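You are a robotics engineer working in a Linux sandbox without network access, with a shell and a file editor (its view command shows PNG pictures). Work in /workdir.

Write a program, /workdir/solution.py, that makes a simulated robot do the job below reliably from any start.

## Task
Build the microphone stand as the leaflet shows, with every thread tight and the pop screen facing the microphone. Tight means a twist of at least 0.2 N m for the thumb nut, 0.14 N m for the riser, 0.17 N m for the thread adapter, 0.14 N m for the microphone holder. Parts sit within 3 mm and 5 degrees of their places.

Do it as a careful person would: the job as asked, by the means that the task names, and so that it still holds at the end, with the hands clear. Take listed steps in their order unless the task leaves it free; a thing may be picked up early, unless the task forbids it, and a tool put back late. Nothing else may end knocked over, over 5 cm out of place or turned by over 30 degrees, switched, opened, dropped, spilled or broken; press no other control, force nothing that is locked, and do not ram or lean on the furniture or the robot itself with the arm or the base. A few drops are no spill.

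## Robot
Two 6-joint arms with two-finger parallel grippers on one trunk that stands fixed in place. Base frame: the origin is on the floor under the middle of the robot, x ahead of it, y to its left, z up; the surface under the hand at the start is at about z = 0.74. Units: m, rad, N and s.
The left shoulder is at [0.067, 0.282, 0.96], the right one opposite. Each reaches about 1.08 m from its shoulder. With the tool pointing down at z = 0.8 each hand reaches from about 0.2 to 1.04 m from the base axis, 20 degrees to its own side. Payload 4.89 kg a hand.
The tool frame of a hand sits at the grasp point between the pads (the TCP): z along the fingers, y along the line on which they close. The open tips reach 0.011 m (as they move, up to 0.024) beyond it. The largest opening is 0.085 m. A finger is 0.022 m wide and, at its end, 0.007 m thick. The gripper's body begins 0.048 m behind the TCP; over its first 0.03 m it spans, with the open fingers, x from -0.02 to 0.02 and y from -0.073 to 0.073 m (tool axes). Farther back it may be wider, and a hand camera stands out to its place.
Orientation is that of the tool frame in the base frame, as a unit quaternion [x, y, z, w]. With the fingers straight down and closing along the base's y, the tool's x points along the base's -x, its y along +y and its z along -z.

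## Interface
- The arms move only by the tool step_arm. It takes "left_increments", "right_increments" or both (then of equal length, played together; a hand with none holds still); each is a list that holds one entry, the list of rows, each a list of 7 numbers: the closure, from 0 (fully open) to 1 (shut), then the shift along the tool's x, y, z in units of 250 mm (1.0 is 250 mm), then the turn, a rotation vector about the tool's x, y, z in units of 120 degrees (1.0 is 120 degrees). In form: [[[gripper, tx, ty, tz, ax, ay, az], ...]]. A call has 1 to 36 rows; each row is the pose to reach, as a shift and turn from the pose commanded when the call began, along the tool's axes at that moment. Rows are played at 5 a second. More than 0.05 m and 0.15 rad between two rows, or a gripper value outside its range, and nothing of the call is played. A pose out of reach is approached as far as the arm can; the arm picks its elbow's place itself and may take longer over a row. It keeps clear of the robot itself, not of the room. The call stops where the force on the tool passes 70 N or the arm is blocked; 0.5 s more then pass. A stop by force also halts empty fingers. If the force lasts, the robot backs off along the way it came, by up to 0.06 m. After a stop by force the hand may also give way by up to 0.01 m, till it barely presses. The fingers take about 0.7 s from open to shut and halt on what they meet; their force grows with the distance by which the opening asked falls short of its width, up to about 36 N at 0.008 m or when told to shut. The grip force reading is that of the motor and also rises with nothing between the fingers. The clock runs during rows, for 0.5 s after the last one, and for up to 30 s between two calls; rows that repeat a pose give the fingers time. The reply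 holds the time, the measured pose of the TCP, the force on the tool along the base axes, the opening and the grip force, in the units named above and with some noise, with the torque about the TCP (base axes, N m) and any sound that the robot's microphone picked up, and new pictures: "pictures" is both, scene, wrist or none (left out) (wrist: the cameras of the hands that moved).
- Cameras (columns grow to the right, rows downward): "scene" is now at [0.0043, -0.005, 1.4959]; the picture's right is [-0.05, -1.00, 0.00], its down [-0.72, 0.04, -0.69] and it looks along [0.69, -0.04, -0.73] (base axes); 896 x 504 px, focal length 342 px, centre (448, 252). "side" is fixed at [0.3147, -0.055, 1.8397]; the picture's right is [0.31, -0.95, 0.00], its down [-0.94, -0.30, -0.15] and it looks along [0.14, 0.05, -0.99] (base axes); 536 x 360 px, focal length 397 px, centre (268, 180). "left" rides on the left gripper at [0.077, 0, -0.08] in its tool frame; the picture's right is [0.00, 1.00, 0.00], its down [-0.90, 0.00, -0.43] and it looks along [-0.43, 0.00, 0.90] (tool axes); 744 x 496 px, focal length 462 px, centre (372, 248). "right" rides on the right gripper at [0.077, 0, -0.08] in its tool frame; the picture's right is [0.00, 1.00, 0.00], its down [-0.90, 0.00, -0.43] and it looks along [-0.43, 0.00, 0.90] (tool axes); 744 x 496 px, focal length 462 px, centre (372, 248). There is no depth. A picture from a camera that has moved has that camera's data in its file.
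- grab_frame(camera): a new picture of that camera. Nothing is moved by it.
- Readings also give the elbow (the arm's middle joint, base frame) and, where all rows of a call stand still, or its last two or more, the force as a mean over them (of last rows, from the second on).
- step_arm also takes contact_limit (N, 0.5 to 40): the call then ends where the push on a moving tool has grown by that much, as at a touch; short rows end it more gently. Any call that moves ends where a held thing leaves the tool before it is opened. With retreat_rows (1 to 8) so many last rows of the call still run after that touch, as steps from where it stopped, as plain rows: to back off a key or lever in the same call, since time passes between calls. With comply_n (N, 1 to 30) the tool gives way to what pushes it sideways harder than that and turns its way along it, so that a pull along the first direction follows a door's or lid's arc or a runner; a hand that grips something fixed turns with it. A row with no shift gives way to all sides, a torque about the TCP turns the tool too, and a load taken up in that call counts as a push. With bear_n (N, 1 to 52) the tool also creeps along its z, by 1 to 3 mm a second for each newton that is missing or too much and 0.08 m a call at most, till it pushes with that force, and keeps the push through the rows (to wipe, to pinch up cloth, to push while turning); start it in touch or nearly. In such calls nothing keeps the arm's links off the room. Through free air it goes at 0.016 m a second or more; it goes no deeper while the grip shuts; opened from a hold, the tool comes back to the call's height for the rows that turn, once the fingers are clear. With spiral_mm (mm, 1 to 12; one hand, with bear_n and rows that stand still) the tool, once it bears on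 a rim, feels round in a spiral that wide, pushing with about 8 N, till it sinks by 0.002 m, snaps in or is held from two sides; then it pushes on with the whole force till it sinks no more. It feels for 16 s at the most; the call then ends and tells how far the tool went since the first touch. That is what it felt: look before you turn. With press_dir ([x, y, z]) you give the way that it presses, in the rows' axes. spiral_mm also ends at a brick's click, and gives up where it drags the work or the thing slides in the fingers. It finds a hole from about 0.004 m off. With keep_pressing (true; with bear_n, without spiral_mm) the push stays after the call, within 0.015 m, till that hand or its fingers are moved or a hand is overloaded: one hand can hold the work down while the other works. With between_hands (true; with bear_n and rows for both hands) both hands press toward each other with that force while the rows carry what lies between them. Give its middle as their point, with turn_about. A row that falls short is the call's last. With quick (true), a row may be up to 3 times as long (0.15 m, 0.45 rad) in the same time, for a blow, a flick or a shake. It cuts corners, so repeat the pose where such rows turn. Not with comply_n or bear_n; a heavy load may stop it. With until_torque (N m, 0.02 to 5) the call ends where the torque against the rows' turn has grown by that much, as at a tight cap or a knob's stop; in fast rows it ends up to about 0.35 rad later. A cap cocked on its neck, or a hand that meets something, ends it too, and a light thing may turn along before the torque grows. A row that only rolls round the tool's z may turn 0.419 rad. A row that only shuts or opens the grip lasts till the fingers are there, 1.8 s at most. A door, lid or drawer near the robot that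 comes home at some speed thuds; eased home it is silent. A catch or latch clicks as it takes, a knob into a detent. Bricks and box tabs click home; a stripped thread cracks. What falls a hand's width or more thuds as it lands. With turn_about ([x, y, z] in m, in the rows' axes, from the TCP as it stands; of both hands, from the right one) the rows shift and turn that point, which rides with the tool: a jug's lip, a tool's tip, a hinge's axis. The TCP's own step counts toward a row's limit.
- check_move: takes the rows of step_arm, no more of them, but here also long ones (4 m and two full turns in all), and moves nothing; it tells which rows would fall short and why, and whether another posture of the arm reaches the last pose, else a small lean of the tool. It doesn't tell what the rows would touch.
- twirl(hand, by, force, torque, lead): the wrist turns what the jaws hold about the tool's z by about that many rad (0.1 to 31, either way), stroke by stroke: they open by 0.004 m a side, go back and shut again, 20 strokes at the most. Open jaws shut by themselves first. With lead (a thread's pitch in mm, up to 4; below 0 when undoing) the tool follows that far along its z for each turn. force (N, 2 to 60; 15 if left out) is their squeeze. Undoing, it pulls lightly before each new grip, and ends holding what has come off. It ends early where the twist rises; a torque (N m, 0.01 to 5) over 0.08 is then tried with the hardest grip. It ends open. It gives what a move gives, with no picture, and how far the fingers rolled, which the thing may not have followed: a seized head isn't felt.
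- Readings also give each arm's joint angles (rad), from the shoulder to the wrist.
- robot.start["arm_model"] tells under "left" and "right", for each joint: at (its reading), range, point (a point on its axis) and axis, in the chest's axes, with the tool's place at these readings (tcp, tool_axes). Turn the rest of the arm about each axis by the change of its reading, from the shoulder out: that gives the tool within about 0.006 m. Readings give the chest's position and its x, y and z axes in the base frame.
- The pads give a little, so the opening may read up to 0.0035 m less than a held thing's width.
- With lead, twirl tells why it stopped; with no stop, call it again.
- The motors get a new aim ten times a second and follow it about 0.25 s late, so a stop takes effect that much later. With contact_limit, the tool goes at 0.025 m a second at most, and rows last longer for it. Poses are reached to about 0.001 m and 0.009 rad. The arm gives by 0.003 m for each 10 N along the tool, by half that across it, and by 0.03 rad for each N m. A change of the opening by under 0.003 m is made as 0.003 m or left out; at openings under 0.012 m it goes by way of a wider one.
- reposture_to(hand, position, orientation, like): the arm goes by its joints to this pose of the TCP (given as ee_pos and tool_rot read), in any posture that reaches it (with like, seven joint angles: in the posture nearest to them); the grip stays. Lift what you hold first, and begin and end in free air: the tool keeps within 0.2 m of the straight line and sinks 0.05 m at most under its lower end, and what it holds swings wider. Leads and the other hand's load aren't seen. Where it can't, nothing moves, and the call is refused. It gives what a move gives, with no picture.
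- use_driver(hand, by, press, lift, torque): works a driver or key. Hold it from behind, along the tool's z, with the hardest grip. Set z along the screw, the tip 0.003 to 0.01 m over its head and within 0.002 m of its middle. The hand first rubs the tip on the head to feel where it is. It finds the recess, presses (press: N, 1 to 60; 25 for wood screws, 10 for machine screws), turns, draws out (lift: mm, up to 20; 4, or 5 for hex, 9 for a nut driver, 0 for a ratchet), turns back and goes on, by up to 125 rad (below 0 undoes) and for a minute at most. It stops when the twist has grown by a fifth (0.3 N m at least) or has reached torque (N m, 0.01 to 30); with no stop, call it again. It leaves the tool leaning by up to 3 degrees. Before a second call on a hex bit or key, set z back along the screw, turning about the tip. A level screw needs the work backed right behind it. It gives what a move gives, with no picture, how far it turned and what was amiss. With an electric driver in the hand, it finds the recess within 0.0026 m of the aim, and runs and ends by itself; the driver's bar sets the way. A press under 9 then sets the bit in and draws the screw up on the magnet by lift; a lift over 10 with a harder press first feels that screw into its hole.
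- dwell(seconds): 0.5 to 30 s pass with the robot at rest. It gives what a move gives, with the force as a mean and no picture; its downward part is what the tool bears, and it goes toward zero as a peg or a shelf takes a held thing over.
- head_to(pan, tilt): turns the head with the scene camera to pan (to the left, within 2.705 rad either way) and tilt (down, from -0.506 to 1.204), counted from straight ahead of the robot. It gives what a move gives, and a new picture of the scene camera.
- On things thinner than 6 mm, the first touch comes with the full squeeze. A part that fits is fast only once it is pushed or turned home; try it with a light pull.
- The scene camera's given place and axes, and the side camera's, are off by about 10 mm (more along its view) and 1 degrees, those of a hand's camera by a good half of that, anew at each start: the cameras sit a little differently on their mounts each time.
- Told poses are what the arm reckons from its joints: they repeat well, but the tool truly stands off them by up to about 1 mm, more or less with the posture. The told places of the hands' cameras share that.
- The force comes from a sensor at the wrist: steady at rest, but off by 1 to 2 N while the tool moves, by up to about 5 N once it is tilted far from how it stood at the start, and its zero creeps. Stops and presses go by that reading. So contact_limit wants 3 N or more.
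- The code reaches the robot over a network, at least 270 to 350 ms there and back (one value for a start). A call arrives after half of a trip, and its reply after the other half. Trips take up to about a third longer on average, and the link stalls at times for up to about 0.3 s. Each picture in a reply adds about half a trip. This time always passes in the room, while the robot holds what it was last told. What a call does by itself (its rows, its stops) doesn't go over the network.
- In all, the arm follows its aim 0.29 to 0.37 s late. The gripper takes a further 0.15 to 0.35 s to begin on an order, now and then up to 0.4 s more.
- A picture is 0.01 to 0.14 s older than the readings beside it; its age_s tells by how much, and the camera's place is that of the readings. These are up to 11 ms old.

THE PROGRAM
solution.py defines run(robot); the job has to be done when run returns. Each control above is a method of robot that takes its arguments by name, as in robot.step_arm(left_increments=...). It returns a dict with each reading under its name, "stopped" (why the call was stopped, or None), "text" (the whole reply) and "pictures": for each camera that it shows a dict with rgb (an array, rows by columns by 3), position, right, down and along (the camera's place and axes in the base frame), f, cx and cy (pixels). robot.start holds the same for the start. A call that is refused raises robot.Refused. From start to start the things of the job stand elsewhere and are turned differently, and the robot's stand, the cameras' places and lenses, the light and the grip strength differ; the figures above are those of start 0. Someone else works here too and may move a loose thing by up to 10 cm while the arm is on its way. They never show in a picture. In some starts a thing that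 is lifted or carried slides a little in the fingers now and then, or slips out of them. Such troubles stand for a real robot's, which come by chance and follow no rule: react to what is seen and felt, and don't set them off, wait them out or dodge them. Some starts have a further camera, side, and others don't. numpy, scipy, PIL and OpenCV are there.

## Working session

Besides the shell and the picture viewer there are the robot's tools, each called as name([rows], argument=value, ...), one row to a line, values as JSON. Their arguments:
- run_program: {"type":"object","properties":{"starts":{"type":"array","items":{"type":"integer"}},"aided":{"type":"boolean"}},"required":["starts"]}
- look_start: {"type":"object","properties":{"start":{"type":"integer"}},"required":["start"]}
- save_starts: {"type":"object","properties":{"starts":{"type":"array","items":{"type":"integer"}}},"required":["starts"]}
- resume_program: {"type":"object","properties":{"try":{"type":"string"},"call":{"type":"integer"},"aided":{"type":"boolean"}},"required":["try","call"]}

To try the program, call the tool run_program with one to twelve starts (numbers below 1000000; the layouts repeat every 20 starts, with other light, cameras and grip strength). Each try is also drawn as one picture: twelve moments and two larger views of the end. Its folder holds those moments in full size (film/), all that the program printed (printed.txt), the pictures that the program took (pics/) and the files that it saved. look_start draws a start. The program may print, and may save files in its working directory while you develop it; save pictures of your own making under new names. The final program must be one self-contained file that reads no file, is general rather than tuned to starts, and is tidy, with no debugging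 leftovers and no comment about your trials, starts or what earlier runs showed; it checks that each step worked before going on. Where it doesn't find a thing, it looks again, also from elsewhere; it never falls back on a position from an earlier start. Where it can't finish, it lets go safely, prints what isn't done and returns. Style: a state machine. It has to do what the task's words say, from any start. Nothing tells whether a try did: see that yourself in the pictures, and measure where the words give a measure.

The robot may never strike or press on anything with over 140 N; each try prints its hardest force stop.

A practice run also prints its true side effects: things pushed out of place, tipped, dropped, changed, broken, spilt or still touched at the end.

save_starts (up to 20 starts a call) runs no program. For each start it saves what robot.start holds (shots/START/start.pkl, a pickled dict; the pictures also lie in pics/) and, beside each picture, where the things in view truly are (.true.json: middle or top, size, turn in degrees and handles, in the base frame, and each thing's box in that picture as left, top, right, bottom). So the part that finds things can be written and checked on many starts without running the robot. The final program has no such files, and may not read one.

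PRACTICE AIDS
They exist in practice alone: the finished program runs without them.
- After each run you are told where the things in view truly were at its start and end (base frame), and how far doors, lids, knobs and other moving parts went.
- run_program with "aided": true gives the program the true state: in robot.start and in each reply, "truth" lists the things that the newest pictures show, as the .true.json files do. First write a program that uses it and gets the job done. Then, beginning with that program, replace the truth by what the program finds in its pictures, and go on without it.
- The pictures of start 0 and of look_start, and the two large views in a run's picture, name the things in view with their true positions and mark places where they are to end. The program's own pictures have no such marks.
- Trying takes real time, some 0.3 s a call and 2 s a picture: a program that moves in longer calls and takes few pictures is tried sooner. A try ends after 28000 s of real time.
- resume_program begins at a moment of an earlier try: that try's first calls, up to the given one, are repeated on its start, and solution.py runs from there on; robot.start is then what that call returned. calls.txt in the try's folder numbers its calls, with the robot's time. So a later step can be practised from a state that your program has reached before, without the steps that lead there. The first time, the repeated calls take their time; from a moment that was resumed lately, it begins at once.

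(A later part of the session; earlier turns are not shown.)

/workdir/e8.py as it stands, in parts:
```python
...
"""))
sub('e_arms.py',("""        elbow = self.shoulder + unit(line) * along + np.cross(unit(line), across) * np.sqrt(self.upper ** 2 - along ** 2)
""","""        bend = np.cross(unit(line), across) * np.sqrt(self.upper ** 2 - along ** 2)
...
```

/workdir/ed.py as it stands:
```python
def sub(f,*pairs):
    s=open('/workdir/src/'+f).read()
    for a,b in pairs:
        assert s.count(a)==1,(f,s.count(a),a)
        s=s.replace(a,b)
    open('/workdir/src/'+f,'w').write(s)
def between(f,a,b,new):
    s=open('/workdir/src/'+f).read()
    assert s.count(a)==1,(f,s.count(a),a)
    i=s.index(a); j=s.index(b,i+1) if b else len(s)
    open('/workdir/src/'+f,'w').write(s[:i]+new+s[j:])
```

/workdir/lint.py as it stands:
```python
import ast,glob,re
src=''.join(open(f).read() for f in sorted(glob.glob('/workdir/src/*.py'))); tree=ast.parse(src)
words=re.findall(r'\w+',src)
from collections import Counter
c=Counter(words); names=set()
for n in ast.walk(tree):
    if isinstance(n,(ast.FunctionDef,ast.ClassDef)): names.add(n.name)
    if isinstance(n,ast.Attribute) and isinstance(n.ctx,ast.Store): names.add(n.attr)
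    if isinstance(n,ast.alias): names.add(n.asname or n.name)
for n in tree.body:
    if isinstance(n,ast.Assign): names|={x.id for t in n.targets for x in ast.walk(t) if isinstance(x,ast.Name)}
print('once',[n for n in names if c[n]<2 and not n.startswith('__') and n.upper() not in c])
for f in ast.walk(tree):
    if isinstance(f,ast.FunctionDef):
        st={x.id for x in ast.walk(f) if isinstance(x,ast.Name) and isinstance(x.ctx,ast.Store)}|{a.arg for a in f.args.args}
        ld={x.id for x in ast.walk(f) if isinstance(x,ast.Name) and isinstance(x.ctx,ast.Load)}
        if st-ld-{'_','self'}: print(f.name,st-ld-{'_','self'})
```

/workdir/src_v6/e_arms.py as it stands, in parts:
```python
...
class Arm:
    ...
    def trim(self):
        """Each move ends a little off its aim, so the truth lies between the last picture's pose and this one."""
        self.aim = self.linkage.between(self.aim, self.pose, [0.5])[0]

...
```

```bash
cd /workdir && cat src/d_parts.py && sed -n 1,260p src/f_plans.py
```

```text
# ------------------------------------------------------------------------------------------------
# Finding the loose parts
# ------------------------------------------------------------------------------------------------

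TONES = ("red", "blue", "brass", "grey")
TRAYS = ("washer tray", "collar tray")
SUPPORTS = np.array([0, TRAY_HEIGHT, POST_HEIGHT, BASE_HEIGHT])
SLEEVE_HEIGHT = 77 * MM
SURVEY_RANGE = 0.25


def attitudes(kind):
    """Orientations spread over the ways in which a part may stand, lean or lie."""
    if kind == "plate":
        return [turn(UP * yaw) @ turn(EX * flip) for yaw in np.arange(0, 120, 8) * DEG for flip in (0, np.pi)]
    found = []
    for tilt in np.arange(0, 91 if PARTS[kind].reversible else 181, 30) * DEG:
        count = min(1 + int(np.sin(tilt) * 2 * np.pi * SHAPES[kind].reach / (7 * MM)), 30)
        found += [turn(level(2 * np.pi * k / count) * tilt) for k in range(count)]
    return found


class Evidence:
    """What a view says for and against a part of each tone, pixel by pixel, at half its size."""

    SCALE = 0.5

    def __init__(self, view, bench, known):
        self.view = view
        self.size = rows, columns = tuple(int(length * self.SCALE) for length in view.blind.shape)
        self.pixels = pixels = np.stack(np.meshgrid(np.arange(columns), np.arange(rows)), -1) / self.SCALE
        shown = view.shows(pixels, 1) & bench.holds(view.on_level(pixels, bench.height), 8 * MM)
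        tones = {name: cv2.pyrDown(view.tones[name].astype(np.float32))[:rows, :columns] for name in TONES + ("floor",)}
        self.gains = {name: (tones[name] - 1.5 * tones["floor"]) * shown for name in TONES}
        self.open = {name: shown.copy() for name in TONES}
        for thing in known:
            if thing.kind == "base":
                self.explain(thing, ("grey",), spared=self.stands_out(thing))
                self.explain(Thing("fittings", thing.pose), ("grey", "brass"))
            elif thing.kind == "leaflet":
                self.explain(thing, TONES, 3)
            elif thing.kind in PARTS:
                self.explain(thing, (PARTS[thing.kind].tone,))

    def cover(self, thing):
        return thing.silhouette(self.view, self.size, scale=self.SCALE)

    def stands_out(self, base):
        """The pixels of the base's grey top that are far brighter or darker than most, as those of a part on it are."""
        centre = base.pose.p + UP * BASE_HEIGHT
        within = norm(self.view.on_level(self.pixels, centre[2]) - centre) < 71 * MM
        light = cv2.pyrDown(self.view.rgb[..., 1])[:self.size[0], :self.size[1]] + 1.0
        return within & (np.abs(np.log(light / np.median(light[within]))) > 0.5) if within.any() else within

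    def explain(self, thing, tones, margin=1, spared=False):
        """Takes away what a thing of these tones accounts for or hides."""
        covered = cv2.dilate(self.cover(thing), np.ones((2 * margin + 1,) * 2, np.uint8)) > spared
        for name in TONES:
            self.open[name] &= ~covered if name in tones else ~covered | (self.gains[name] > 0.6)
            self.gains[name] *= self.open[name]

    def votes(self, tone, points):
        pixels = self.view.project(points)
        shown = self.view.shows(pixels, 1) & View.read(self.open[tone], pixels * self.SCALE)
        return View.read(self.view.tones[tone], pixels) * shown, shown

    def gain(self, thing, offsets):
        """The area that the thing would explain, less what speaks against it, at each of the offsets."""
        view, middle = self.view, thing.middle
        depth = view.pose.to_local(middle)[2]
        centre = view.project(middle) * self.SCALE
        if depth < 2 * thing.shape.reach or (np.abs(centre - view.centre * self.SCALE) > view.centre * 0.7).any():
            return np.zeros(len(offsets))
        pixel = depth / (view.focal * self.SCALE)
        shifts = view.project(middle + offsets) * self.SCALE - centre
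        half, margin = int(1.35 * thing.shape.reach / pixel) + 2, int(np.abs(shifts).max()) + 1
        centre = np.round(centre)
        template = thing.silhouette(view, (2 * half + 1,) * 2, centre - half, self.SCALE).astype(np.float32)
        window = cv2.warpAffine(self.gains[PARTS[thing.kind].tone], np.c_[np.eye(2), half + margin - centre],
                                (2 * (half + margin) + 1,) * 2, flags=cv2.INTER_NEAREST)
        return View.read(cv2.matchTemplate(window, template, cv2.TM_CCORR), shifts + margin) * pixel ** 2

    def fill(self, thing):
        """How many of the thing's open pixels may be a part's, and how many there are."""
        tone = PARTS[thing.kind].tone
        covered = (self.cover(thing) > 0) & self.open[tone]
        return np.array([(self.gains[tone][covered] > -0.25).sum(), covered.sum()])


def slide(evidence, thing, offsets):
    """The thing at the offset where it explains most, and how much that is."""
    gains = sum(each.gain(thing, offsets) for each in evidence)
    return Thing(thing.kind, thing.pose.shifted(offsets[gains.argmax()])), gains.max()


def cube(half, step, heights):
    return (grid(np.zeros(3), half, half, step)[:, :, None] + np.outer(heights, UP)).reshape(-1, 3)


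def settle(views, guess, known, bench):
    """Fits of a guess to the edges: standing on a support, lying level, and with its tilt free."""
    def fitted(pose, spans, shift, tilt):
        thing = fit_pose(views, Thing(guess.kind, pose), known, spans, (0.004, 0.004, shift, tilt, tilt, 0.2))
        thing.match = agreement(views, thing, known)[0]
        return thing

    kept = fitted(guess.pose, (6, 4, 3, 3, 2), 0.004, LEVEL[0])
    free = fitted(kept.pose, (7, 5, 4, 3, 3, 2, 2), 0.004, 0.3)
    fits = [kept] if abs(guess.pose.z[2]) < 0.01 else []
    for support in bench.height + SUPPORTS if abs(guess.pose.z[2]) > 0.99 else ():
        rise = support - kept.skin[:, 2].min()
        if abs(rise) < 7 * MM:
            thing = fitted(kept.pose.shifted(UP * rise), (4, 3, 2, 2), 0.3 * MM, LEVEL[0])
            thing.pose, thing.standing = thing.pose.shifted(UP * (support - thing.skin[:, 2].min())), True
            fits.append(fit_pose(views, thing, known, (3, 2), (0.003, 0.003, 1e-5, *LEVEL, 0.1)))
    return fits + [free]


def stands_like(thing, other):
    """Whether a freely tilted fit can't be told from a standing one."""
    return (other.standing and not thing.standing and thing.kind == other.kind
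            and norm(thing.middle - other.middle) < 3 * MM
            and angle_between(thing.pose.z, other.pose.z) * thing.shape.reach < 2.2 * MM)


def merit(thing, known, bench):
    """How believable a fit is: parts mostly stand flat, seldom upside down, and neither float nor sink in."""
    def meets(lift, solids):
        points = thing.skin + UP * lift
        inside = [solid.inside((other.pose @ solid.frame).to_local(points))
                  for other in known for solid in other.shape.solids[:solids]
                  if norm(other.middle - thing.middle) < other.shape.reach + thing.shape.reach]
        return np.any([points[:, 2] < bench.height, *inside], 0).sum()

    sunk = sum(meets(depth * MM, 1) > 2 for depth in (2.5, 3.5, 5, 7))
    floating = sum(weight * (meets(-depth * MM, None) == 0) for depth, weight in ((3, 0.06), (6, 0.1), (9, 0.1)))
    flipped = thing.pose.tilt > 130 * DEG and not PARTS[thing.kind].reversible
    return thing.match + 0.05 * thing.standing - 0.07 * flipped - 0.1 * sunk - floating


def guess_at(evidence, kinds, spot):
    """For each kind and way of lying, the pose that explains most around a spot, and how much that is."""
    guesses = {}
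    for kind in kinds:
        shape = SHAPES[kind]
        offsets = cube(9 * MM + 0.6 * shape.reach, 1.5 * MM + shape.reach / 50, np.arange(0, 31, 3) * MM)
        for rotation in attitudes(kind):
            origin = np.r_[(spot - rotation @ shape.middle)[:2], spot[2] - (shape.skin @ rotation[2]).min()]
            guess = slide(evidence, Thing(kind, Pose(origin, rotation)), offsets)
            x, y, z = rotation[:, 2]
            group = kind, round(z, 2), abs(z) < 0.01 and (x > 0, y > 0)
            guesses[group] = max(guess, guesses.get(group, guess), key=lambda each: each[1])
    return list(guesses.values())


def identify(evidence, kinds, spot, known, bench):
    """The part that best explains a spot of colour, or None."""
    guesses = guess_at(evidence, kinds, spot)
    most = max(gain for _, gain in guesses)
    fits = []
    for guess, gain in sorted(guesses, key=lambda each: each[0].pose.tilt):
        if gain > 0.65 * most > 0:
            for thing in settle([each.view for each in evidence], guess, known, bench):
                filled, area = sum(each.fill(thing) for each in evidence)
                if filled > 0.7 * area and area > 60 and thing.match > 0.4:
                    fits.append((thing, merit(thing, known, bench), slide(evidence, thing, np.zeros((1, 3)))[1]))
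        if any(thing.standing and score > 0.83 and gain > 0.8 * most for thing, score, gain in fits):
            break
    fits = [fit for fit in fits if not any(stands_like(fit[0], other) for other, _, _ in fits)]
    most = max([most] + [gain for _, _, gain in fits])
    return max(fits, key=lambda fit: fit[1] + 0.4 * fit[2] / most)[0] if fits else None


def floor_around(centre, bench, known):
    """A grid of places on the bench and the base, and which of them the leaflet leaves free."""
    floor = grid(np.r_[centre[:2], bench.height], SURVEY_RANGE, SURVEY_RANGE, 3 * MM)
    free = bench.holds(floor)
    for thing in known:
        x, y, _ = np.moveaxis(thing.pose.to_local(floor), -1, 0)
        if thing.kind == "base":
            floor[..., 2] += BASE_HEIGHT * (np.hypot(x, y) < 70 * MM)
        elif thing.kind == "leaflet":
            free &= (x < 0) | (np.abs(y) > 0.225)
    return floor, free


def tone_strength(evidence, tone, points):
    """How well the views agree that the points have this tone and belong to nothing known."""
    votes, shown = np.sum([each.votes(tone, points) for each in evidence], 0)
    return votes / np.maximum(shown, min(len(evidence), 2))


def find_parts(views, kinds, bench, known, centre):
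    """The small parts of these kinds around the centre that the views show besides the known things."""
    evidence = [Evidence(view, bench, known) for view in views]
    floor, free = floor_around(centre, bench, known)
    points = floor[:, :, None] + np.outer(np.arange(3, 40, 5) * MM, UP)
    found = []
    for tone in TONES:
        candidates = [kind for kind in kinds if PARTS[kind].tone == tone and kind != "pop screen"]
        untried = free.copy()
        for _ in range(16 * bool(candidates)):
            strength = cv2.GaussianBlur(tone_strength(evidence, tone, points), (0, 0), 2).max(-1) * untried
            if strength.max() < 0.4:
                break
            spot = floor[np.unravel_index(strength.argmax(), strength.shape)]
            thing = identify(evidence, candidates, spot, known + found, bench)
            untried &= norm(floor - spot) > 12 * MM
            if thing:
                thing.turn_up()
                found.append(thing)
                for each in evidence:
                    each.explain(thing, (tone,))
    return found


def stem_scores(views, sleeve, directions):
    """For each direction, how well the views show the pop screen's thin stem and its disc along it."""
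    heights = np.r_[6:160:6, 176:225:11] * MM
    points = sleeve + directions[:, None] * (heights - SLEEVE_HEIGHT)[:, None]
    total, count = 0.0, 0
    for view in views:
        aside = unit(np.cross(points - view.pose.p, directions[:, None])) * 12 * MM
        pixels = [view.project(points + aside * side) for side in (0, -1, 1)]
        on, left, right = [view.read(view.tones["any"], each) for each in pixels]
        shown = view.shows(pixels[0])
        total += (np.where(heights < 0.165, on - (left + right) / 2, on) * shown).sum(1)
        count += shown.sum(1)
    return total / np.maximum(count, 0.5 * len(views) * len(heights))


def find_pop_screen(views, bench, known, centre):
    """The pop screen, however it lies or leans around the centre, or None. It is traced from its sleeve."""
    evidence = [Evidence(view, bench, known) for view in views]
    floor, free = floor_around(centre, bench, known)
    points = floor[:, :, None] + np.outer(np.arange(6, 90, 4) * MM, UP)
    strength = tone_strength(evidence, "grey", points) ** 2
    strength = (cv2.GaussianBlur(strength, (0, 0), 1.7) - cv2.GaussianBlur(strength, (0, 0), 6)) * free[..., None]
    directions = np.array([level(yaw) * np.sin(tilt) + UP * np.cos(tilt) for tilt in np.arange(0, 112, 2) * DEG
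                           for yaw in np.linspace(0, 2 * np.pi, 1 + int(180 * np.sin(tilt)), endpoint=False)])
    stems = []
    while len(stems) < 16 and strength.max() > 0.15:
        sleeve = points[np.unravel_index(strength.argmax(), strength.shape)]
        strength *= norm(points - sleeve) > 8 * MM
        scores = stem_scores(views, sleeve, directions)
        stems.append((scores.max(), sleeve, directions[scores.argmax()]))
    fits = []
    for _, sleeve, direction in sorted(stems, key=lambda stem: -stem[0])[:3]:
        poses = [Pose(sleeve - direction * (SLEEVE_HEIGHT + along * MM), swing(UP, direction)) for along in (-7, 7)]
        if direction[2] > 0.6:
            poses.append(Pose([*sleeve[:2], bench.height + TRAY_HEIGHT]))
        for pose, roll in product(poses, np.arange(0, 180, 22.5) * DEG):
            thing = Thing("pop screen", pose @ Pose(R=turn(UP * roll)))
            fit_pose(views, thing, known, (10, 8, 6, 4, 3, 2), (0.01,) * 3 + (0.3,) * 3)
            thing.match = agreement(views, thing, known)[0]
            fits.append(thing)
    return max((thing for thing in fits if thing.match > 0.45), key=lambda thing: thing.match, default=None)


# ------------------------------------------------------------------------------------------------
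# The scene, and the planning of grips and ways in it
# ------------------------------------------------------------------------------------------------

MOST_LEAN = 62 * DEG
SEATED = 2.5 * MM
LYING_COST = 4  # of setting a part down on its side, which takes one more grip
DRAG_STANDOFF = 0.03


@dataclass
class Scene:
    """What is known to be on the bench."""

    bench: Bench
    base: Thing
    fixtures: dict
    loose: list = field(default_factory=list)
    done: int = 0  # how many of the steps are done
    failed: list = field(default_factory=list)  # poses of the hand at which a grip has failed
    column: Pose = field(default_factory=Pose)  # how the plate, with all that it carries, sits off the base's middle

    def seated(self, step):
        frame = self.base.pose if step.seat[:2].any() else self.base.pose @ self.column
        return Thing(step.kind, frame @ Pose(step.seat * MM))

    def in_block(self, quarters):
        """The pose of the pop screen in the block on its tray."""
        return self.fixtures["collar tray"].pose @ Pose(BLOCK * MM, turn(UP * quarters * np.pi / 2))

    @property
    def stand(self):
        return [self.base] + [self.seated(step) for step in STEPS[:self.done]]

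    @property
    def things(self):
        return self.stand + list(self.fixtures.values()) + self.loose

    @property
    def needed(self):
        return Counter(step.kind for step in STEPS[self.done:])

    @property
    def missing(self):
        return self.needed - Counter(thing.kind for thing in self.loose)

    def failures_at(self, tool):
        return sum(np.trace(np.abs(tool.R.T @ pose.R)) > 2.7 and norm(tool.p - pose.p) < 0.02 for pose in self.failed)

    def floor(self, points):
        """The height of the bench, a tray or the base under each point."""
        height = BASE_HEIGHT * (norm(points[..., :2] - self.base.pose.p[:2]) < 76 * MM)
        for tray in (self.fixtures[kind] for kind in TRAYS):
            local = np.abs(tray.pose.to_local(points)[..., :2])
            height = np.maximum(height, TRAY_HEIGHT * (local < tray.shape.solids[0].loops[0].max(0)).all(-1))
        return self.bench.height + height

    def sight_base(self, views, others=(), search=False):
        """Fits the base to the views, near its last place or after a search; returns whether they show it."""
        start = Pose([*self.base.pose.p[:2], self.bench.height], self.base.pose.R)
        base = find_base(views, start.p, (0.15, 0.15), STEPS[:self.done]) if search else Thing("base", start)
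        if base is None:
            return False
        for shift, yaw in [(0.01, 0.1)] * (2 * search) + [(0.002, 0.01)]:
            hiding = [Thing(step.kind, base.pose @ Pose(step.seat * MM)) for step in STEPS[:self.done]] + list(others)
            fit_pose(views, base, hiding, (10, 6, 4, 3, 2, 2), (shift, shift, 0.0007, *LEVEL, yaw))
        base.match = agreement(views, base, hiding)[0]
        if base.match < 0.45:
            return False
        self.base = base
        for plate in (thing for thing in hiding if thing.kind == "plate" and thing not in others):
            fit_pose(views, plate, hiding, (4, 3, 2, 2), (0.0004, 0.0004, 1e-4, *LEVEL, 0.01))
            self.column = Pose(base.pose.to_local(plate.pose.p) * [1, 1, 0])
        return True

    def sight_block(self, view, load):
        """Corrects the place of the pop screen's tray by a close view of its block."""
        tray = self.fixtures["collar tray"]
        block = fit_pose([view], Thing("block", tray.pose), [load], slack=(0.001, 0.001, 1e-4, *LEVEL, 0.003))
        tray.pose = block.pose

    def sight_loose(self, view, thing):
        """Fits a loose part to a close view; returns whether that shows it."""
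        others = self.things
        height, tilt = (1e-4, LEVEL[0]) if thing.standing else (0.001, 0.06)
        fit_pose([view], thing, others, (10, 7, 5, 3, 2, 2), (0.003, 0.003, height, tilt, tilt, 0.05))
        return agreement([view], thing, others)[0] > 0.45 * thing.match and tone_share(view, thing, others) > 0.3

    def sight_seated(self, views, step):
        """A step's part on or above its seat as the views show it, or None where they don't show it."""
        fits, others, seat = [], self.things, self.seated(step).pose
        for rise in np.arange(0, step.entry + 3, 3) * MM:
            thing = Thing(step.kind, seat.shifted(UP * rise))
            if step.kind == "pop screen":
                thing = fit_socketed(views, thing.pose, others)
            else:
                fit_pose(views, thing, others, (5, 3, 2, 2), (0.0003, 0.0003, 0.002, 0.003, 0.003, 0.01))
            match, offset = agreement(views, thing, others)[0], thing.pose.p - seat.p
            if match > 0.3 and tone_share(views[-1], thing, others) > 0.4 and norm(offset[:2]) < 4 * MM:
                fits.append((match + 0.12 * (abs(offset[2]) < SEATED), thing))
        return max(fits, key=lambda fit: fit[0])[1] if fits else None

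    def take_in(self, views, centre):
        """Brings the scene up to date with views of the region around the centre."""
        if agreement(views, self.base, self.things)[1] > 250 and not self.sight_base(views, self.loose):
            self.sight_base(views, search=True)
        for kind in TRAYS:
            tray = self.fixtures[kind]
            if norm(tray.pose.p - centre) < 0.12:
                self.fixtures[kind] = find_tray(views, kind, tray.pose.p, (0.12, 0.12)) or tray
        unseen, found, things = [], [], self.things
        for thing in self.loose:
            match, expected = agreement(views, thing, things)
            if expected < 25 or np.abs(thing.middle - centre)[:2].max() > SURVEY_RANGE - 0.02:
                unseen.append(thing)
            elif match > 0.75 * thing.match:
                found.append(thing)
        self.loose = found + unseen
        if self.missing["pop screen"]:
            fits = [fit_socketed(views, self.in_block(quarters), self.things) for quarters in (0, 1)]
            pop = max(fits, key=lambda thing: thing.match)
            if pop.match < 0.45:
                pop = find_pop_screen(views, self.bench, self.things, centre)
            if pop:
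                found.append(pop)
                self.loose.append(pop)
        found += find_parts(views, self.needed, self.bench, self.things, centre)
        self.keep_best(found, unseen)
        if self.missing and any(thing not in self.loose for thing in found):
            self.keep_best(found + find_parts(views, self.missing, self.bench, self.things, centre), unseen)

    def keep_best(self, found, unseen):
        """Keeps as many loose parts of each kind as are still needed; the rest were taken for the wrong kind."""
        ranked = sorted(found + unseen, key=lambda thing: 0.1 * (thing in unseen) - thing.match)
        self.loose = [thing for kind, count in self.needed.items()
                      for thing in [each for each in ranked if each.kind == kind][:count]]


def fit_socketed(views, pose, others):
    """The pop screen in a socket at about this pose, leaning as far as the socket's play allows."""
    fits = []
    for x, y in product((0, -1.5, 1.5), repeat=2):
        thing = Thing("pop screen", pose @ Pose(R=turn(np.array([x, y, 0]) * DEG)))
        fit_pose(views, thing, others, (8, 5, 3, 2, 2), (0.001, 0.001, 0.001, 0.01, 0.01, 0.05))
        match, expected = agreement(views, thing, others)
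        thing.match = match * (expected > 60)
        fits.append(thing)
    return max(fits, key=lambda thing: thing.match)


def slide_room(load, gap):
    """How far a load may have slid along the fingers without falling out."""
    return np.clip(tip_reach(gap) - load.skin[:, 2].min(), 6 * MM, 22 * MM)


def sight_load(view, load):
    """The part in the hand, in the tool frame, as the view shows it: it may have slid or tipped between the pads."""
    def fitted(offset, across, along, tip=0.05):
        thing = Thing(load.kind, view.tool @ load.pose.shifted(np.array(offset) * MM))
        slack = across * MM, MM, along * MM, 0.2 * tip, tip, 0.03
        fit_pose([view], thing, (), (8, 5, 3, 3, 2, 2), slack, view.tool.R)
        return Thing(load.kind, view.tool.inverse() @ thing.pose, agreement([view], thing)[0])

    def shift(fit):
        """How far the point between the pads has moved, in millimetres."""
        return fit.pose.to_world(load.pose.to_local(pinch)) / MM - pinch / MM

    def belief(fit):
        """One view hardly tells a slide along the fingers from one across them; the former is likelier."""
        x, _, z = np.abs(shift(fit))
        return fit.match - 0.15 * np.clip(x - (1.5 if slim else 0.5), 0, 0.5) - (0.06 if slim else 0.02) * (z > 0.6)

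    pinch, fits, slim = UP * 0.015, [], load.kind == "pop screen"
    slides = np.arange(-3, slide_room(load, view.gap) / MM, 3)
    anywhere = [*product((-3, 0, 3), [0], (0, 3, 7)), *np.outer(slides, view.tool.R[2] * [-1, 0, -1])]
    for offsets, across, along in (([(0, 0, 0)], 2, 0.3), (np.outer(slides, UP), 0.2, 3), (anywhere, 2, 2)):
        fits += [(fitted(offset, across, along), across, along) for offset in offsets]
        best, across, along = max(fits, key=lambda fit: belief(fit[0]))
        if best.match > 0.5 and not slim and abs(shift(best)[0]) < 0.65:
            break
    if angle_between(best.pose.z, load.pose.z) * load.shape.reach < 1.5 * MM:
        best = fitted((best.middle - load.middle) / MM, across, along, LEVEL[0])
    return best if best.match > 0.3 else load


class Space:
    """The room that the scene, the wall beside the bench and the other arm leave to an arm."""

    PLENTY = 12 * MM
    MARGINS = np.array([1.5] * 4 + [2.5] * 4 + [4, 4, 6, 6]) * MM  # for each of the hand's boxes
    LINK_MARGIN = 12 * MM

    def __init__(self, scene, arm, without=()):
        self.scene, self.linkage = scene, arm.linkage
        points = np.concatenate([thing.skin for thing in scene.things if thing not in without])
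        flush = [scene.floor(points + way * 4 * MM) > points[:, 2] - MM for way in (EX, -EX, EY, -EY)]
        self.things = points[~np.all(flush, 0)]
        self.points = np.concatenate([self.things, arm.keep_out])
        high = self.points[self.points[:, 2] > scene.bench.height + 0.04]
        self.high = high[np.unique(np.round(high / (10 * MM)), axis=0, return_index=True)[1]]
        self.movable = [thing for thing in scene.loose if thing not in without and thing.kind != "pop screen"]
        self.wall = scene.bench.high[1] + 12 * MM

    @cached_property
    def plan_view(self):
        return KDTree(self.things[:, :2])

    def clearance(self, points):
        """How far each of the points is from the nearest thing, as seen from above."""
        return self.plan_view.query(points[:, :2])[0]

    def room(self, tool, gap, load=None):
        """By how much the arm clears everything beyond its margins, at most PLENTY; negative where it doesn't."""
        links = self.linkage.links(tool)
        if links is None:
            return -np.inf
        ends = np.array([[min(a[2], b[2]) - radius, max(a[1], b[1]) + radius] for a, b, radius in links])
        if ends[:, 0].min() < self.scene.bench.height + 0.035:
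            return -np.inf
        room = min(self.box_room(tool, gripper_boxes(gap), self.MARGINS), self.wall - ends[:, 1].max())
        if load is not None:
            skin = load.shape.skin
            room = min(room, self.box_room(tool @ load.pose, np.array([[skin.min(0), skin.max(0)]]), 0.0))
        if room > -np.inf:
            high = self.high[self.high[:, 2] > ends[:, 0].min() - self.LINK_MARGIN - self.PLENTY]
            room = min(room, min(segment_distance(a, b, high) - radius for a, b, radius in links) - self.LINK_MARGIN)
        return room

    def box_room(self, frame, boxes, margins):
        corners = frame.to_world(box_corners(boxes))
        if ((corners[..., 2] - self.scene.floor(corners)).min(1) < margins - MM).any():
            return -np.inf
        local = frame.to_local(self.points)
        near = ((local > boxes.min((0, 1)) - 2 * self.PLENTY) & (local < boxes.max((0, 1)) + 2 * self.PLENTY)).all(1)
        return min((box_distances(boxes, local[near]) - margins).min(), self.wall - corners[..., 1].max(), self.PLENTY)

    def least_room(self, poses, gap, load=None, too_little=-MM):
        least = self.PLENTY
        for pose in poses:
            least = min(least, self.room(pose, gap, load))
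            if least < too_little:
                break
        return least

    def shaft(self, tool, gap, lift=0.045):
        """The room for going straight up from a pose, which the arm must be able to do by the lift at least."""
        if abs(self.linkage.roll(tool)) > ROLL_LIMIT:
            return -np.inf
        return self.least_room((tool.shifted(UP * rise) if rise <= lift else self.linkage.raised(tool, tool.p[2] + rise)
                                for rise in (0, 0.008, 0.02, 0.032, 0.045, 0.075, 0.11, 0.16)), gap)

    def way(self, waypoints):
        """Poses at short steps along the straight ways between the waypoints."""
        for start, goal in zip(waypoints, waypoints[1:]):
            shift, rotation = self.linkage.distance(start, goal)
            yield from self.linkage.between(start, goal, np.linspace(0, 1, 3 + int(shift / 0.02 + rotation / 0.15)))

    def route(self, start, goal, gap, load=None):
```

```bash
cd /workdir && sed -n 261,700p src/f_plans.py
```

```text
        """Waypoints up, across and down, as low as is safe even if a loose part nearby has been moved."""
        load = load and Thing(load.kind, load.pose.shifted(UP * slide_room(load, gap) / 2))
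        line = np.linspace(start.p, goal.p, 12)[:, :2]
        tops = [thing.skin[:, 2].max() for thing in self.movable if norm(line - thing.middle[:2]).min() < 0.2]
        body = np.concatenate([box_corners(gripper_boxes(gap)).reshape(-1, 3)] + ([load.skin] if load else []))
        hang = max(-(body @ pose.R[2]).min() for pose in (start, goal))
        lowest = max(tops + [self.scene.bench.height + 0.04]) + 0.015 + hang
        heights = np.arange(lowest, max(lowest, 1.2) + 0.05, 0.025)
        detours = [np.zeros(3)] + [way * length for length in (0.1, 0.2) for way in (-EX, EX, EY, -EY)]
        best, best_room = None, -self.LINK_MARGIN / 2
        for height, detour in sorted(product(heights, detours), key=lambda each: each[0] + norm(each[1])):
            waypoints = [self.linkage.raised(pose, height) for pose in (start, goal)]
            if detour.any():
                half = self.linkage.between(*waypoints, [0.5])[0]
                position = np.r_[half.p[:2], max(height, half.p[2])] + detour
                waypoints.insert(1, self.linkage.tool(position, half.z, self.linkage.roll(half)))
            room = self.least_room(self.way(waypoints), gap, load, best_room + MM)
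            if room > best_room + MM:
                best, best_room = waypoints + [goal], room
            if best_room > self.PLENTY - 2 * MM:
                break
        if best is None:
            raise Trouble("there is no clear way for the arm")
        return best


@dataclass
class Grip:
    """A way to take a part, and where to set it down if it isn't mounted from this grip."""

    thing: Thing
    part: Part
    hold: Pose  # the part in the tool frame
    opening: float
    cost: float = 0.0
    place: Pose = None

    @property
    def tool(self):
        return self.thing.pose @ self.hold.inverse()

    @property
    def standoff(self):
        return standoff(Thing(self.thing.kind, self.hold), self.opening)


@dataclass
class Drag:
    """A pose of the shut hand on top of a part, and the shift by which it draws the part into the open."""

    thing: Thing
    tool: Pose
    shift: np.ndarray
    cost: float


def standoff(load, opening):
    """How far back along the fingers their tips are well clear of a part between them."""
    return tip_reach(opening) - load.skin[:, 2].min() + 0.02


def crowding(room):
    """The cost of working with this little room."""
    return np.inf if room < -0.7 * MM else 1.5 * (1 - min(room, 5 * MM) / (5 * MM)) ** 2


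def hold_of(part, azimuth, lean, height, depth):
    """A part in the tool frame, the finger tips reaching depth beyond the point of its axis at this height."""
    axes = turn(UP * azimuth) @ TOOL_DOWN @ turn(EY * lean)
    return Pose(UP * height * MM + axes[:, 2] * (depth * MM - tip_reach(part.width * MM)), axes).inverse()


def holds_from_above(thing):
    """Holds along a part's axis, or leaning a little, that take enough of its side; each with its cost."""
    part = PARTS[thing.kind]
    azimuths = (0, np.pi) if thing.kind == "pop screen" else np.arange(0, 360, 10) * DEG
    highest = part.band[1] - (2.6 if thing.standing else 4.5)
    return [(hold_of(part, azimuth, lean, tip + 6.5 * abs(lean), 0), 0.4 * rank + 5 * abs(lean))
            for rank, tip in enumerate(part.tips) for azimuth in azimuths for lean in np.arange(-14, 15, 7) * DEG
            if tip + 6.5 * abs(lean) < highest]


def leaning_holds(thing, part):
    """Holds across a part's axis at all leans, with the fingers closing about level; long contact costs least."""
    low, high = part.band
    line = np.outer(np.arange(low, high, 0.5) * MM, UP)
    level_in_part = heading(np.cross(thing.pose.R[2], UP)) - np.pi / 2
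    on_end = abs(thing.pose.z[2]) > np.cos(20 * DEG)
    azimuths = np.arange(0, 360, 20) if on_end else np.add.outer((0, 180), (0, -12, 12)).ravel()
    depths, found = (9, 4, 2, 0, -2) if part in POP_FROM_THE_SIDE else (12, 9, 6.5, 4), []
    for lean, height, depth in product(np.r_[-170:181:10], np.linspace(low - 3, high + 3, 6), depths):
        x, _, z = (hold_of(part, 0, lean * DEG, height, depth).to_world(line) / MM).T
        back = tip_reach(part.width * MM) / MM - z
        contact = 0.5 * ((np.abs(x) < 10) & (back > 0.8) & (back < 36) & (back > np.abs(x) - 7.5)).sum()
        if contact >= min(4.5, 0.8 * (high - low)) and back.max() > 4:
            cost = 1.2 - 0.08 * min(contact, 15) + 0.4 * max(7 - back.max(), 0)
            found += [(hold_of(part, level_in_part + azimuth * DEG, lean * DEG, height, depth), cost)
                      for azimuth in azimuths]
    return found


def end_holds(part):
    """Holds between a part's end faces, at all turns about its axis; each with its cost."""
    half, tip = part.width * MM / 2, tip_reach(part.width * MM)
    return [(Pose([x * MM, side * half, tip - depth * MM], turn(EY * spin) @ turn(EX * side * np.pi / 2)),
             0.1 * (abs(x) - depth))
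            for side, spin, x, depth in product((1, -1), np.arange(0, 360, 10) * DEG, (0, -4, 4), (7, 4))]


def lean_of(pose):
    return angle_between(pose.z, -UP)


def pick_room(space, grip):
    tool, width = grip.tool, grip.part.width * MM
    if box_distances(gripper_boxes(grip.opening), grip.hold.to_world(grip.thing.shape.skin)).min() < MM:
        return -np.inf
    room = space.shaft(tool, width, 0.032)
    if room > -MM:
        approach = [tool.shifted(-tool.z * back) for back in np.linspace(0, grip.standoff, 5)]
        room = min(room, space.least_room(approach, grip.opening), space.shaft(approach[-1], grip.opening, 0))
    return room


def cheapest_grip(space, thing, part, holds, finish):
    """The best of these holds, each with its cost, that is clear at the part and for which finish finds a way."""
    plays = ((9, 0), (6, 0.5)) if thing.standing else ((14, 0), (9, 0.4))
    grips = []
    for hold, cost in holds:
        tool = thing.pose @ hold.inverse()
        if lean_of(tool) < MOST_LEAN:
            cost += 0.5 * lean_of(tool) ** 2 + 0.03 * abs(space.linkage.roll(tool)) + 2 * abs(tool.R[2, 1])
            cost += space.scene.failures_at(tool)
            grips += [Grip(thing, part, hold, (part.width + play) * MM, cost + extra) for play, extra in plays]
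    best, least, dead_ends = None, np.inf, Counter()
    for grip in sorted(grips, key=lambda each: each.cost):
        if grip.cost > least - 0.15:
            break
        attitude = tuple(np.round(grip.hold.R if part.symmetry == 2 else grip.hold.z[::2], 2).ravel())
        grip.cost += crowding(pick_room(space, grip)) if dead_ends[attitude] < 3 else np.inf
        if grip.cost < least:
            extra, grip.place = finish(grip)
            dead_ends[attitude] += extra == np.inf
            grip.cost += extra
            if grip.cost < least:
                best, least = grip, grip.cost
    return best


def plan_mount(space, step, part, hold, roll=0.0):
    """The cost and the pose at which a part so held is best put on its seat."""
    seat = space.scene.seated(step).pose
    gap, outward = (part.width + 9) * MM, unit(seat.p - space.scene.base.pose.p) * [1, 1, 0]
    goals = [seat @ Pose(R=turn(UP * 2 * np.pi * k / part.symmetry)) for k in range(part.symmetry)]
    tools = [goal @ hold.inverse() for goal in goals]
    if part.torque and space.least_room(tools, gap) < -0.7 * MM:
        return np.inf, None
    rolls = np.array([space.linkage.roll(tool) for tool in tools])
    costs = 0.05 * np.abs(rolls - roll) + [0.3 * (norm(outward) - tool.R[:, 0] @ outward) for tool in tools]
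    costs[(rolls > ROLL_LIMIT - FIRST_TURN) & bool(part.torque)] = np.inf
    costs[(np.abs(rolls) > ROLL_LIMIT - TWIST) & part.flat] = np.inf
    best = np.inf, None
    for k in np.argsort(costs):
        if costs[k] < best[0]:
            room = space.shaft(tools[k], gap) if lean_of(tools[k]) < MOST_LEAN else -np.inf
            if part.flat and room > -MM:
                tip = tools[k].shifted(UP * (step.entry * MM - TWIST_DEPTH))
                room = min(room, space.least_room([tip.turned(turn(UP * way * TWIST), seat.p) for way in (-1, 1)], gap))
            if part in POP_FROM_THE_SIDE and room > -MM:
                back = tools[k].shifted(-tools[k].z * standoff(Thing(step.kind, hold), gap))
                room = min(room, space.least_room(space.way([tools[k], back]), gap), space.shaft(back, gap, 0))
            best = min(best, (costs[k] + 0.3 * crowding(room), goals[k]), key=lambda each: each[0])
    return best


def free_spots(space, thing):
    """Level places, well away from everything, where a part may be set down; the nearest come first."""
    scene = space.scene
    centre = scene.fixtures["collar tray"].pose.p if thing.kind == "pop screen" else thing.middle
    spots = grid(centre, 0.45, 0.45, 0.02).reshape(-1, 3)
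    spots = spots[scene.bench.holds(spots, 0.06) & (norm((spots - scene.base.pose.p)[:, :2]) > 0.15)]
    spots[:, 2] = scene.floor(spots)
    clearance = space.clearance(spots) - min(thing.shape.reach, 0.045)
    remoteness = norm(spots - centre) + np.maximum(norm(spots - space.linkage.shoulder) - 0.7, 0)
    found, apart = [], max(0.05, 0.8 * thing.shape.reach)
    for k in np.argsort(remoteness - 2 * np.minimum(clearance, 0.06)):
        if len(found) < 24 and clearance[k] > 0.02 and all(norm(spots[k] - spot) > apart for spot in found):
            if space.shaft(Pose(spots[k] + UP * 0.03, TOOL_DOWN), 0.04) > 5 * MM:
                found.append(spots[k])
    return found


def resting_ways(scene, grip):
    """The ways, best first, in which a part so held can meet a level floor, and what each costs."""
    kind, part, closing = grip.thing.kind, grip.part, grip.hold.R[1]
    tilts = [] if kind == "pop screen" and norm(grip.thing.pose.p - scene.in_block(0).p) < 5 * MM else [(0, 0)]
    if part.flat:
        tilts += [(side * tilt, 0.02 * tilt) for tilt in (15, 30, 45) for side in (1, -1)]
    if part.reversible:
        tilts = [(tilt + flip, cost) for tilt, cost in tilts for flip in (0, 180)]
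    if kind != "plate" and not part.flat and (kind != "pop screen" or abs(closing[1]) < 0.3):
        tilts += [(90, LYING_COST), (-90, LYING_COST)]
    if kind != "pop screen" and not part.reversible and grip.thing.pose.tilt > 150 * DEG:
        tilts += [(180, 3 * LYING_COST)]
    ways = [(turn(closing * tilt * DEG), cost) for tilt, cost in tilts]
    boxes = [box_corners(gripper_boxes((part.width + play) * MM)) for play in (0, 14)]
    for rotation, cost in ways if abs(closing[2]) < 0.5 else [(TOOL_DOWN @ grip.hold.R, LYING_COST)]:
        waist = rotation[:, 2] * np.mean(part.band) * MM
        resting = Pose([*-waist[:2], -(SHAPES[kind].skin @ rotation[2]).min()], rotation)
        tool = resting @ grip.hold.inverse()
        fall = max((Space.MARGINS - MM - tool.to_world(boxes)[..., 2].min((0, 2))).max(), 0)
        may_fall = 2.5 * MM if part.reversible and lean_of(tool) < 15 * DEG else 0
        if lean_of(tool) < MOST_LEAN and fall <= may_fall:
            yield resting.shifted(UP * fall), cost + 0.5 * lean_of(tool) ** 2 + 2 * (fall > 0)


@lru_cache(2000)
def room_to_stand_up(space, spot, yaw):
    """Whether the hand, its camera uppermost, can come at a part lying along this heading from over its top end."""
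    axis, across = level(yaw), level(yaw + np.pi / 2)
    for lean, back in product((45 * DEG, 58 * DEG), (0.015, 0.09)):
        pointing = -UP * np.cos(lean) - axis * np.sin(lean)
        tool = Pose(spot + UP * 0.02 - pointing * back, np.c_[np.cross(across, pointing), across, pointing])
        if abs(space.linkage.roll(tool)) > ROLL_LIMIT - 0.3 or space.shaft(tool, 0.04) < 5 * MM:
            return False
    return True


def plan_place(space, grip, spots):
    """The cost and the pose at which a part so held is best set down: upright, or else on its side."""
    scene, skin, gap = space.scene, grip.thing.shape.skin, (grip.part.width + 14) * MM
    for resting, cost in resting_ways(scene, grip):
        upright = abs(resting.z[2]) > 0.5
        in_block = upright and grip.thing.kind == "pop screen"
        for spot in [None] if in_block else spots:
            if in_block:
                goals = [scene.in_block(quarters) for quarters in range(4)]
            else:
                goals = [Pose(spot, turn(UP * (yaw - heading(resting.z)))) @ resting
                         for yaw in np.arange(0, 360, 15) * DEG if upright or room_to_stand_up(space, tuple(spot), yaw)]
                goals = [goal for goal in goals if scene.bench.holds(goal.to_world(skin), 0.03).all()
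                         and space.clearance(goal.to_world(skin[::7])).min() > 8 * MM]
            for goal in sorted(goals, key=lambda goal: abs(space.linkage.roll(goal @ grip.hold.inverse()))):
                tool = goal @ grip.hold.inverse()
                if all(space.shaft(tool.shifted(-tool.z * back), gap) > 4 * MM for back in (0, grip.standoff)):
                    return cost, goal
    return np.inf, None


def plan_direct(space, thing, step):
    """A grip from which the part can be mounted at once, or None."""
    def finish(grip):
        return plan_mount(space, step, grip.part, grip.hold)[0], None

    part, grip = PARTS[thing.kind], None
    if thing.standing or (not part.torque and thing.pose.tilt < (50 if thing.kind == "pop screen" else 15) * DEG):
        grip = cheapest_grip(space, thing, part, holds_from_above(thing), finish)
    for part in POP_FROM_THE_SIDE * (thing.kind == "pop screen"):
        grip = grip or cheapest_grip(space, thing, part, leaning_holds(thing, part), finish)
    return grip


def plan_shift(space, thing):
    """A grip with which the part can be set down at a free place, or None."""
    def finish(grip):
        cost, place = plan_place(space, grip, spots)
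        return cost - next(resting_ways(space.scene, grip))[1], place

    def cheapest(part, holds):
        holds = [(hold, cost + way[1]) for hold, cost in holds if lean_of(thing.pose @ hold.inverse()) < MOST_LEAN
                 for way in islice(resting_ways(space.scene, Grip(thing, part, hold, 0.0)), 1)]
        return cheapest_grip(space, thing, part, holds, finish)

    part, spots = PARTS[thing.kind], free_spots(space, thing)
    if thing.kind == "pop screen":
        return next(filter(None, (cheapest(part, leaning_holds(thing, part)) for part in POP_FROM_THE_SIDE)), None)
    grip = cheapest(part, holds_from_above(thing) + (leaning_holds(thing, part) if thing.shape.round else []))
    if grip is None and part.length and abs(thing.pose.z[2]) < 0.3:
        by_ends = replace(part, width=part.length)
        grip = cheapest(by_ends, end_holds(by_ends))
    return grip


def way_out(space, thing):
    """A function that tells how far a part is from open ground after a level shift; a squeeze counts as a long way."""
    step, half, heights = 2 * MM, 0.1, thing.skin[:, 2]
    places = grid(thing.middle, half, half, step)
    above = space.things[space.things[:, 2] > heights.min() + 2 * MM]
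    room, play = [KDTree(points[:, :2]).query(places[..., :2])[0] - norm((thing.skin - thing.middle)[:, :2]).max()
                  for points in (above, above[above[:, 2] < max(heights.max() + MM, above[:, 2].min() + MM)])]
    toll = step * (1 + np.maximum(-play, 0) / MM + np.clip(1 - room / 0.012, 0, 2))
    way = np.where((room > 0.02) & space.scene.bench.holds(places, 0.05), 0.0, 1.0)
    for reach in [np.ones((3, 3), np.uint8), cv2.getStructuringElement(cv2.MORPH_CROSS, (3, 3))] * len(way):
        way = np.minimum(way, cv2.erode(way, reach) + toll)
    return lambda shift: way[tuple(np.round(shift[:2] / step).astype(int) + len(way) // 2)]


def open_ways(space, thing):
    """Level shifts by which a part can slide toward open ground, each with the way that it gains."""
    def overlap(shift):
        return sum(other.shape.inside(other.pose.to_local(skin + shift)).sum() for other in near)

    scene, skin, way_left, found = space.scene, thing.skin + UP * MM, way_out(space, thing), []
    near = [other for other in scene.things if other is not thing and norm(other.middle - thing.middle) < 0.35]
    most = overlap(0) + 1
    for way in map(level, np.arange(0, 360, 15) * DEG):
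        shifts = takewhile(lambda shift: overlap(shift) <= most and scene.bench.holds(thing.middle + shift, 0.05),
                           np.outer(np.arange(4 * MM, 0.04 + thing.shape.reach / 2, 4 * MM), way))
        for shift in list(shifts)[:0:-2]:
            falls = scene.floor(thing.middle + shift + way * 4 * MM) != scene.floor(thing.middle)
            found.append((shift, (way_left(0 * shift) - way_left(shift)) / (4 if falls else 1)))
    return [(shift, gain) for shift, gain in found if gain > 2 * MM]


def presses(space, thing):
    """Clear poses of the shut hand with its tips on top of a part; each with the point of touch and its cost."""
    tips, ways = box_corners(gripper_boxes(0)[:4]).reshape(-1, 3), [level(angle * DEG) for angle in range(0, 360, 45)]
    offsets = [np.zeros(3)] + [way * share * thing.shape.reach for way in ways for share in (0.35, 0.7)]
    pointings = [-UP] + [way * np.sin(lean * DEG) - UP * np.cos(lean * DEG) for way in ways for lean in (15, 30, 45)]
    for offset in offsets:
        under = thing.skin[norm((thing.skin - thing.middle - offset)[:, :2]) < 7 * MM]
        for pointing, roll in product(pointings, np.arange(-2.4, 2.5, 0.4)) if len(under) > 5 else ():
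            point = np.r_[(thing.middle + offset)[:2], under[:, 2].max()]
            axes = space.linkage.tool(point, pointing, roll).R
            heights = tips @ axes[2]
            tool = Pose(point - axes @ tips[heights < heights.min() + MM].mean(0), axes)
            if can_press(space, tool):
                yield tool, point, 0.1 * norm(offset) / MM + lean_of(tool) + 3 * space.scene.failures_at(tool)


def can_press(space, tool):
    backs = [tool.shifted(-tool.z * back) for back in (0, 0.015, DRAG_STANDOFF)]
    return space.least_room(backs, 0) > -MM and space.shaft(backs[-1], 0, 0) > -MM


def plan_drag(space, thing):
    """A way to draw a part that can't be gripped out of its corner, or None."""
    floor, ways = space.scene.floor, open_ways(space, thing)
    drags = [Drag(thing, tool, shift, cost - 60 * gain) for tool, point, cost in (presses(space, thing) if ways else ())
             for shift, gain in ways if floor(point + shift) == floor(thing.middle)]
    for drag in sorted(drags, key=lambda each: each.cost)[:12000]:
        poses = [drag.tool.shifted(drag.shift * share) for share in (1, 0.5, 0.75, 0.25)]
        if space.least_room(poses, 0) > -MM and can_press(space, poses[0]):
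            return drag
    return None


def plan_step(scene, arms, step):
    """The arm and the grip or drag with which to go on: on a part for this step, or else on what is in its way."""
    def best_of(things, planner, *ignored):
        found = []
        for rank in (0, 1):
            for thing in things:
                arm = sorted(arms, key=lambda arm: -arm.linkage.side * thing.middle[1])[rank]
                grip = planner(Space(scene, arm, [thing, *ignored]), thing)
                found += [(arm, grip)] if grip else []
            if any(grip.cost < LYING_COST for _, grip in found):
                break
        return min(found, key=lambda plan: plan[1].cost, default=None)

    def direct(space, thing):
        return plan_direct(space, thing, step)

    def gap(thing, places):
        return min(norm((thing.middle - place)[:2]) for place in places)

    def on_base(things):
        return [thing for thing in things if gap(thing, [scene.base.pose.p]) < 0.085]

    def plans():
        yield best_of(on_base(parts), direct) or best_of(on_base(parts), plan_shift)
        yield best_of(parts, direct) or best_of(on_base(others), plan_shift) or best_of(parts, plan_shift)
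        yield from (best_of([thing], plan_shift) for thing in others if best_of(parts, plan_shift, thing))
        yield best_of(parts, plan_drag)
        yield from (best_of([thing], plan_shift) for thing in others)

    parts = [thing for thing in scene.loose if thing.kind == step.kind]
    parts = [thing for thing in parts if gap(thing, [scene.seated(step).pose.p]) < 5 * MM] or parts
    places = [thing.middle for thing in parts]
    others = [thing for thing in scene.loose if thing not in parts and (gap(thing, places) < 0.12 or on_base([thing]))]
    others.sort(key=lambda thing: (thing.kind == "pop screen", gap(thing, places)))
    return next(filter(None, plans()), None)
```

```bash
cd /workdir && python3 - <<'E'
from ed import *
sub('e_arms.py',
('"""Each move ends a little off its aim, so the truth lies between the last picture\'s pose and this one."""',
 '"""Takes the aim to lie halfway between the reckoned pose and the one read, since each is a little off."""'))
E
cat src/*.py > solution.py && python3 -m py_compile solution.py && python3 lint.py; awk 'length>120' solution.py | wc -l; md5sum solution.py; cp solution.py final_v7.py; cp -r src src_v7
```

```text
once []
sides {'spacing'}
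0
2d5001cf849accf5be902a2d00b902ee  solution.py
```

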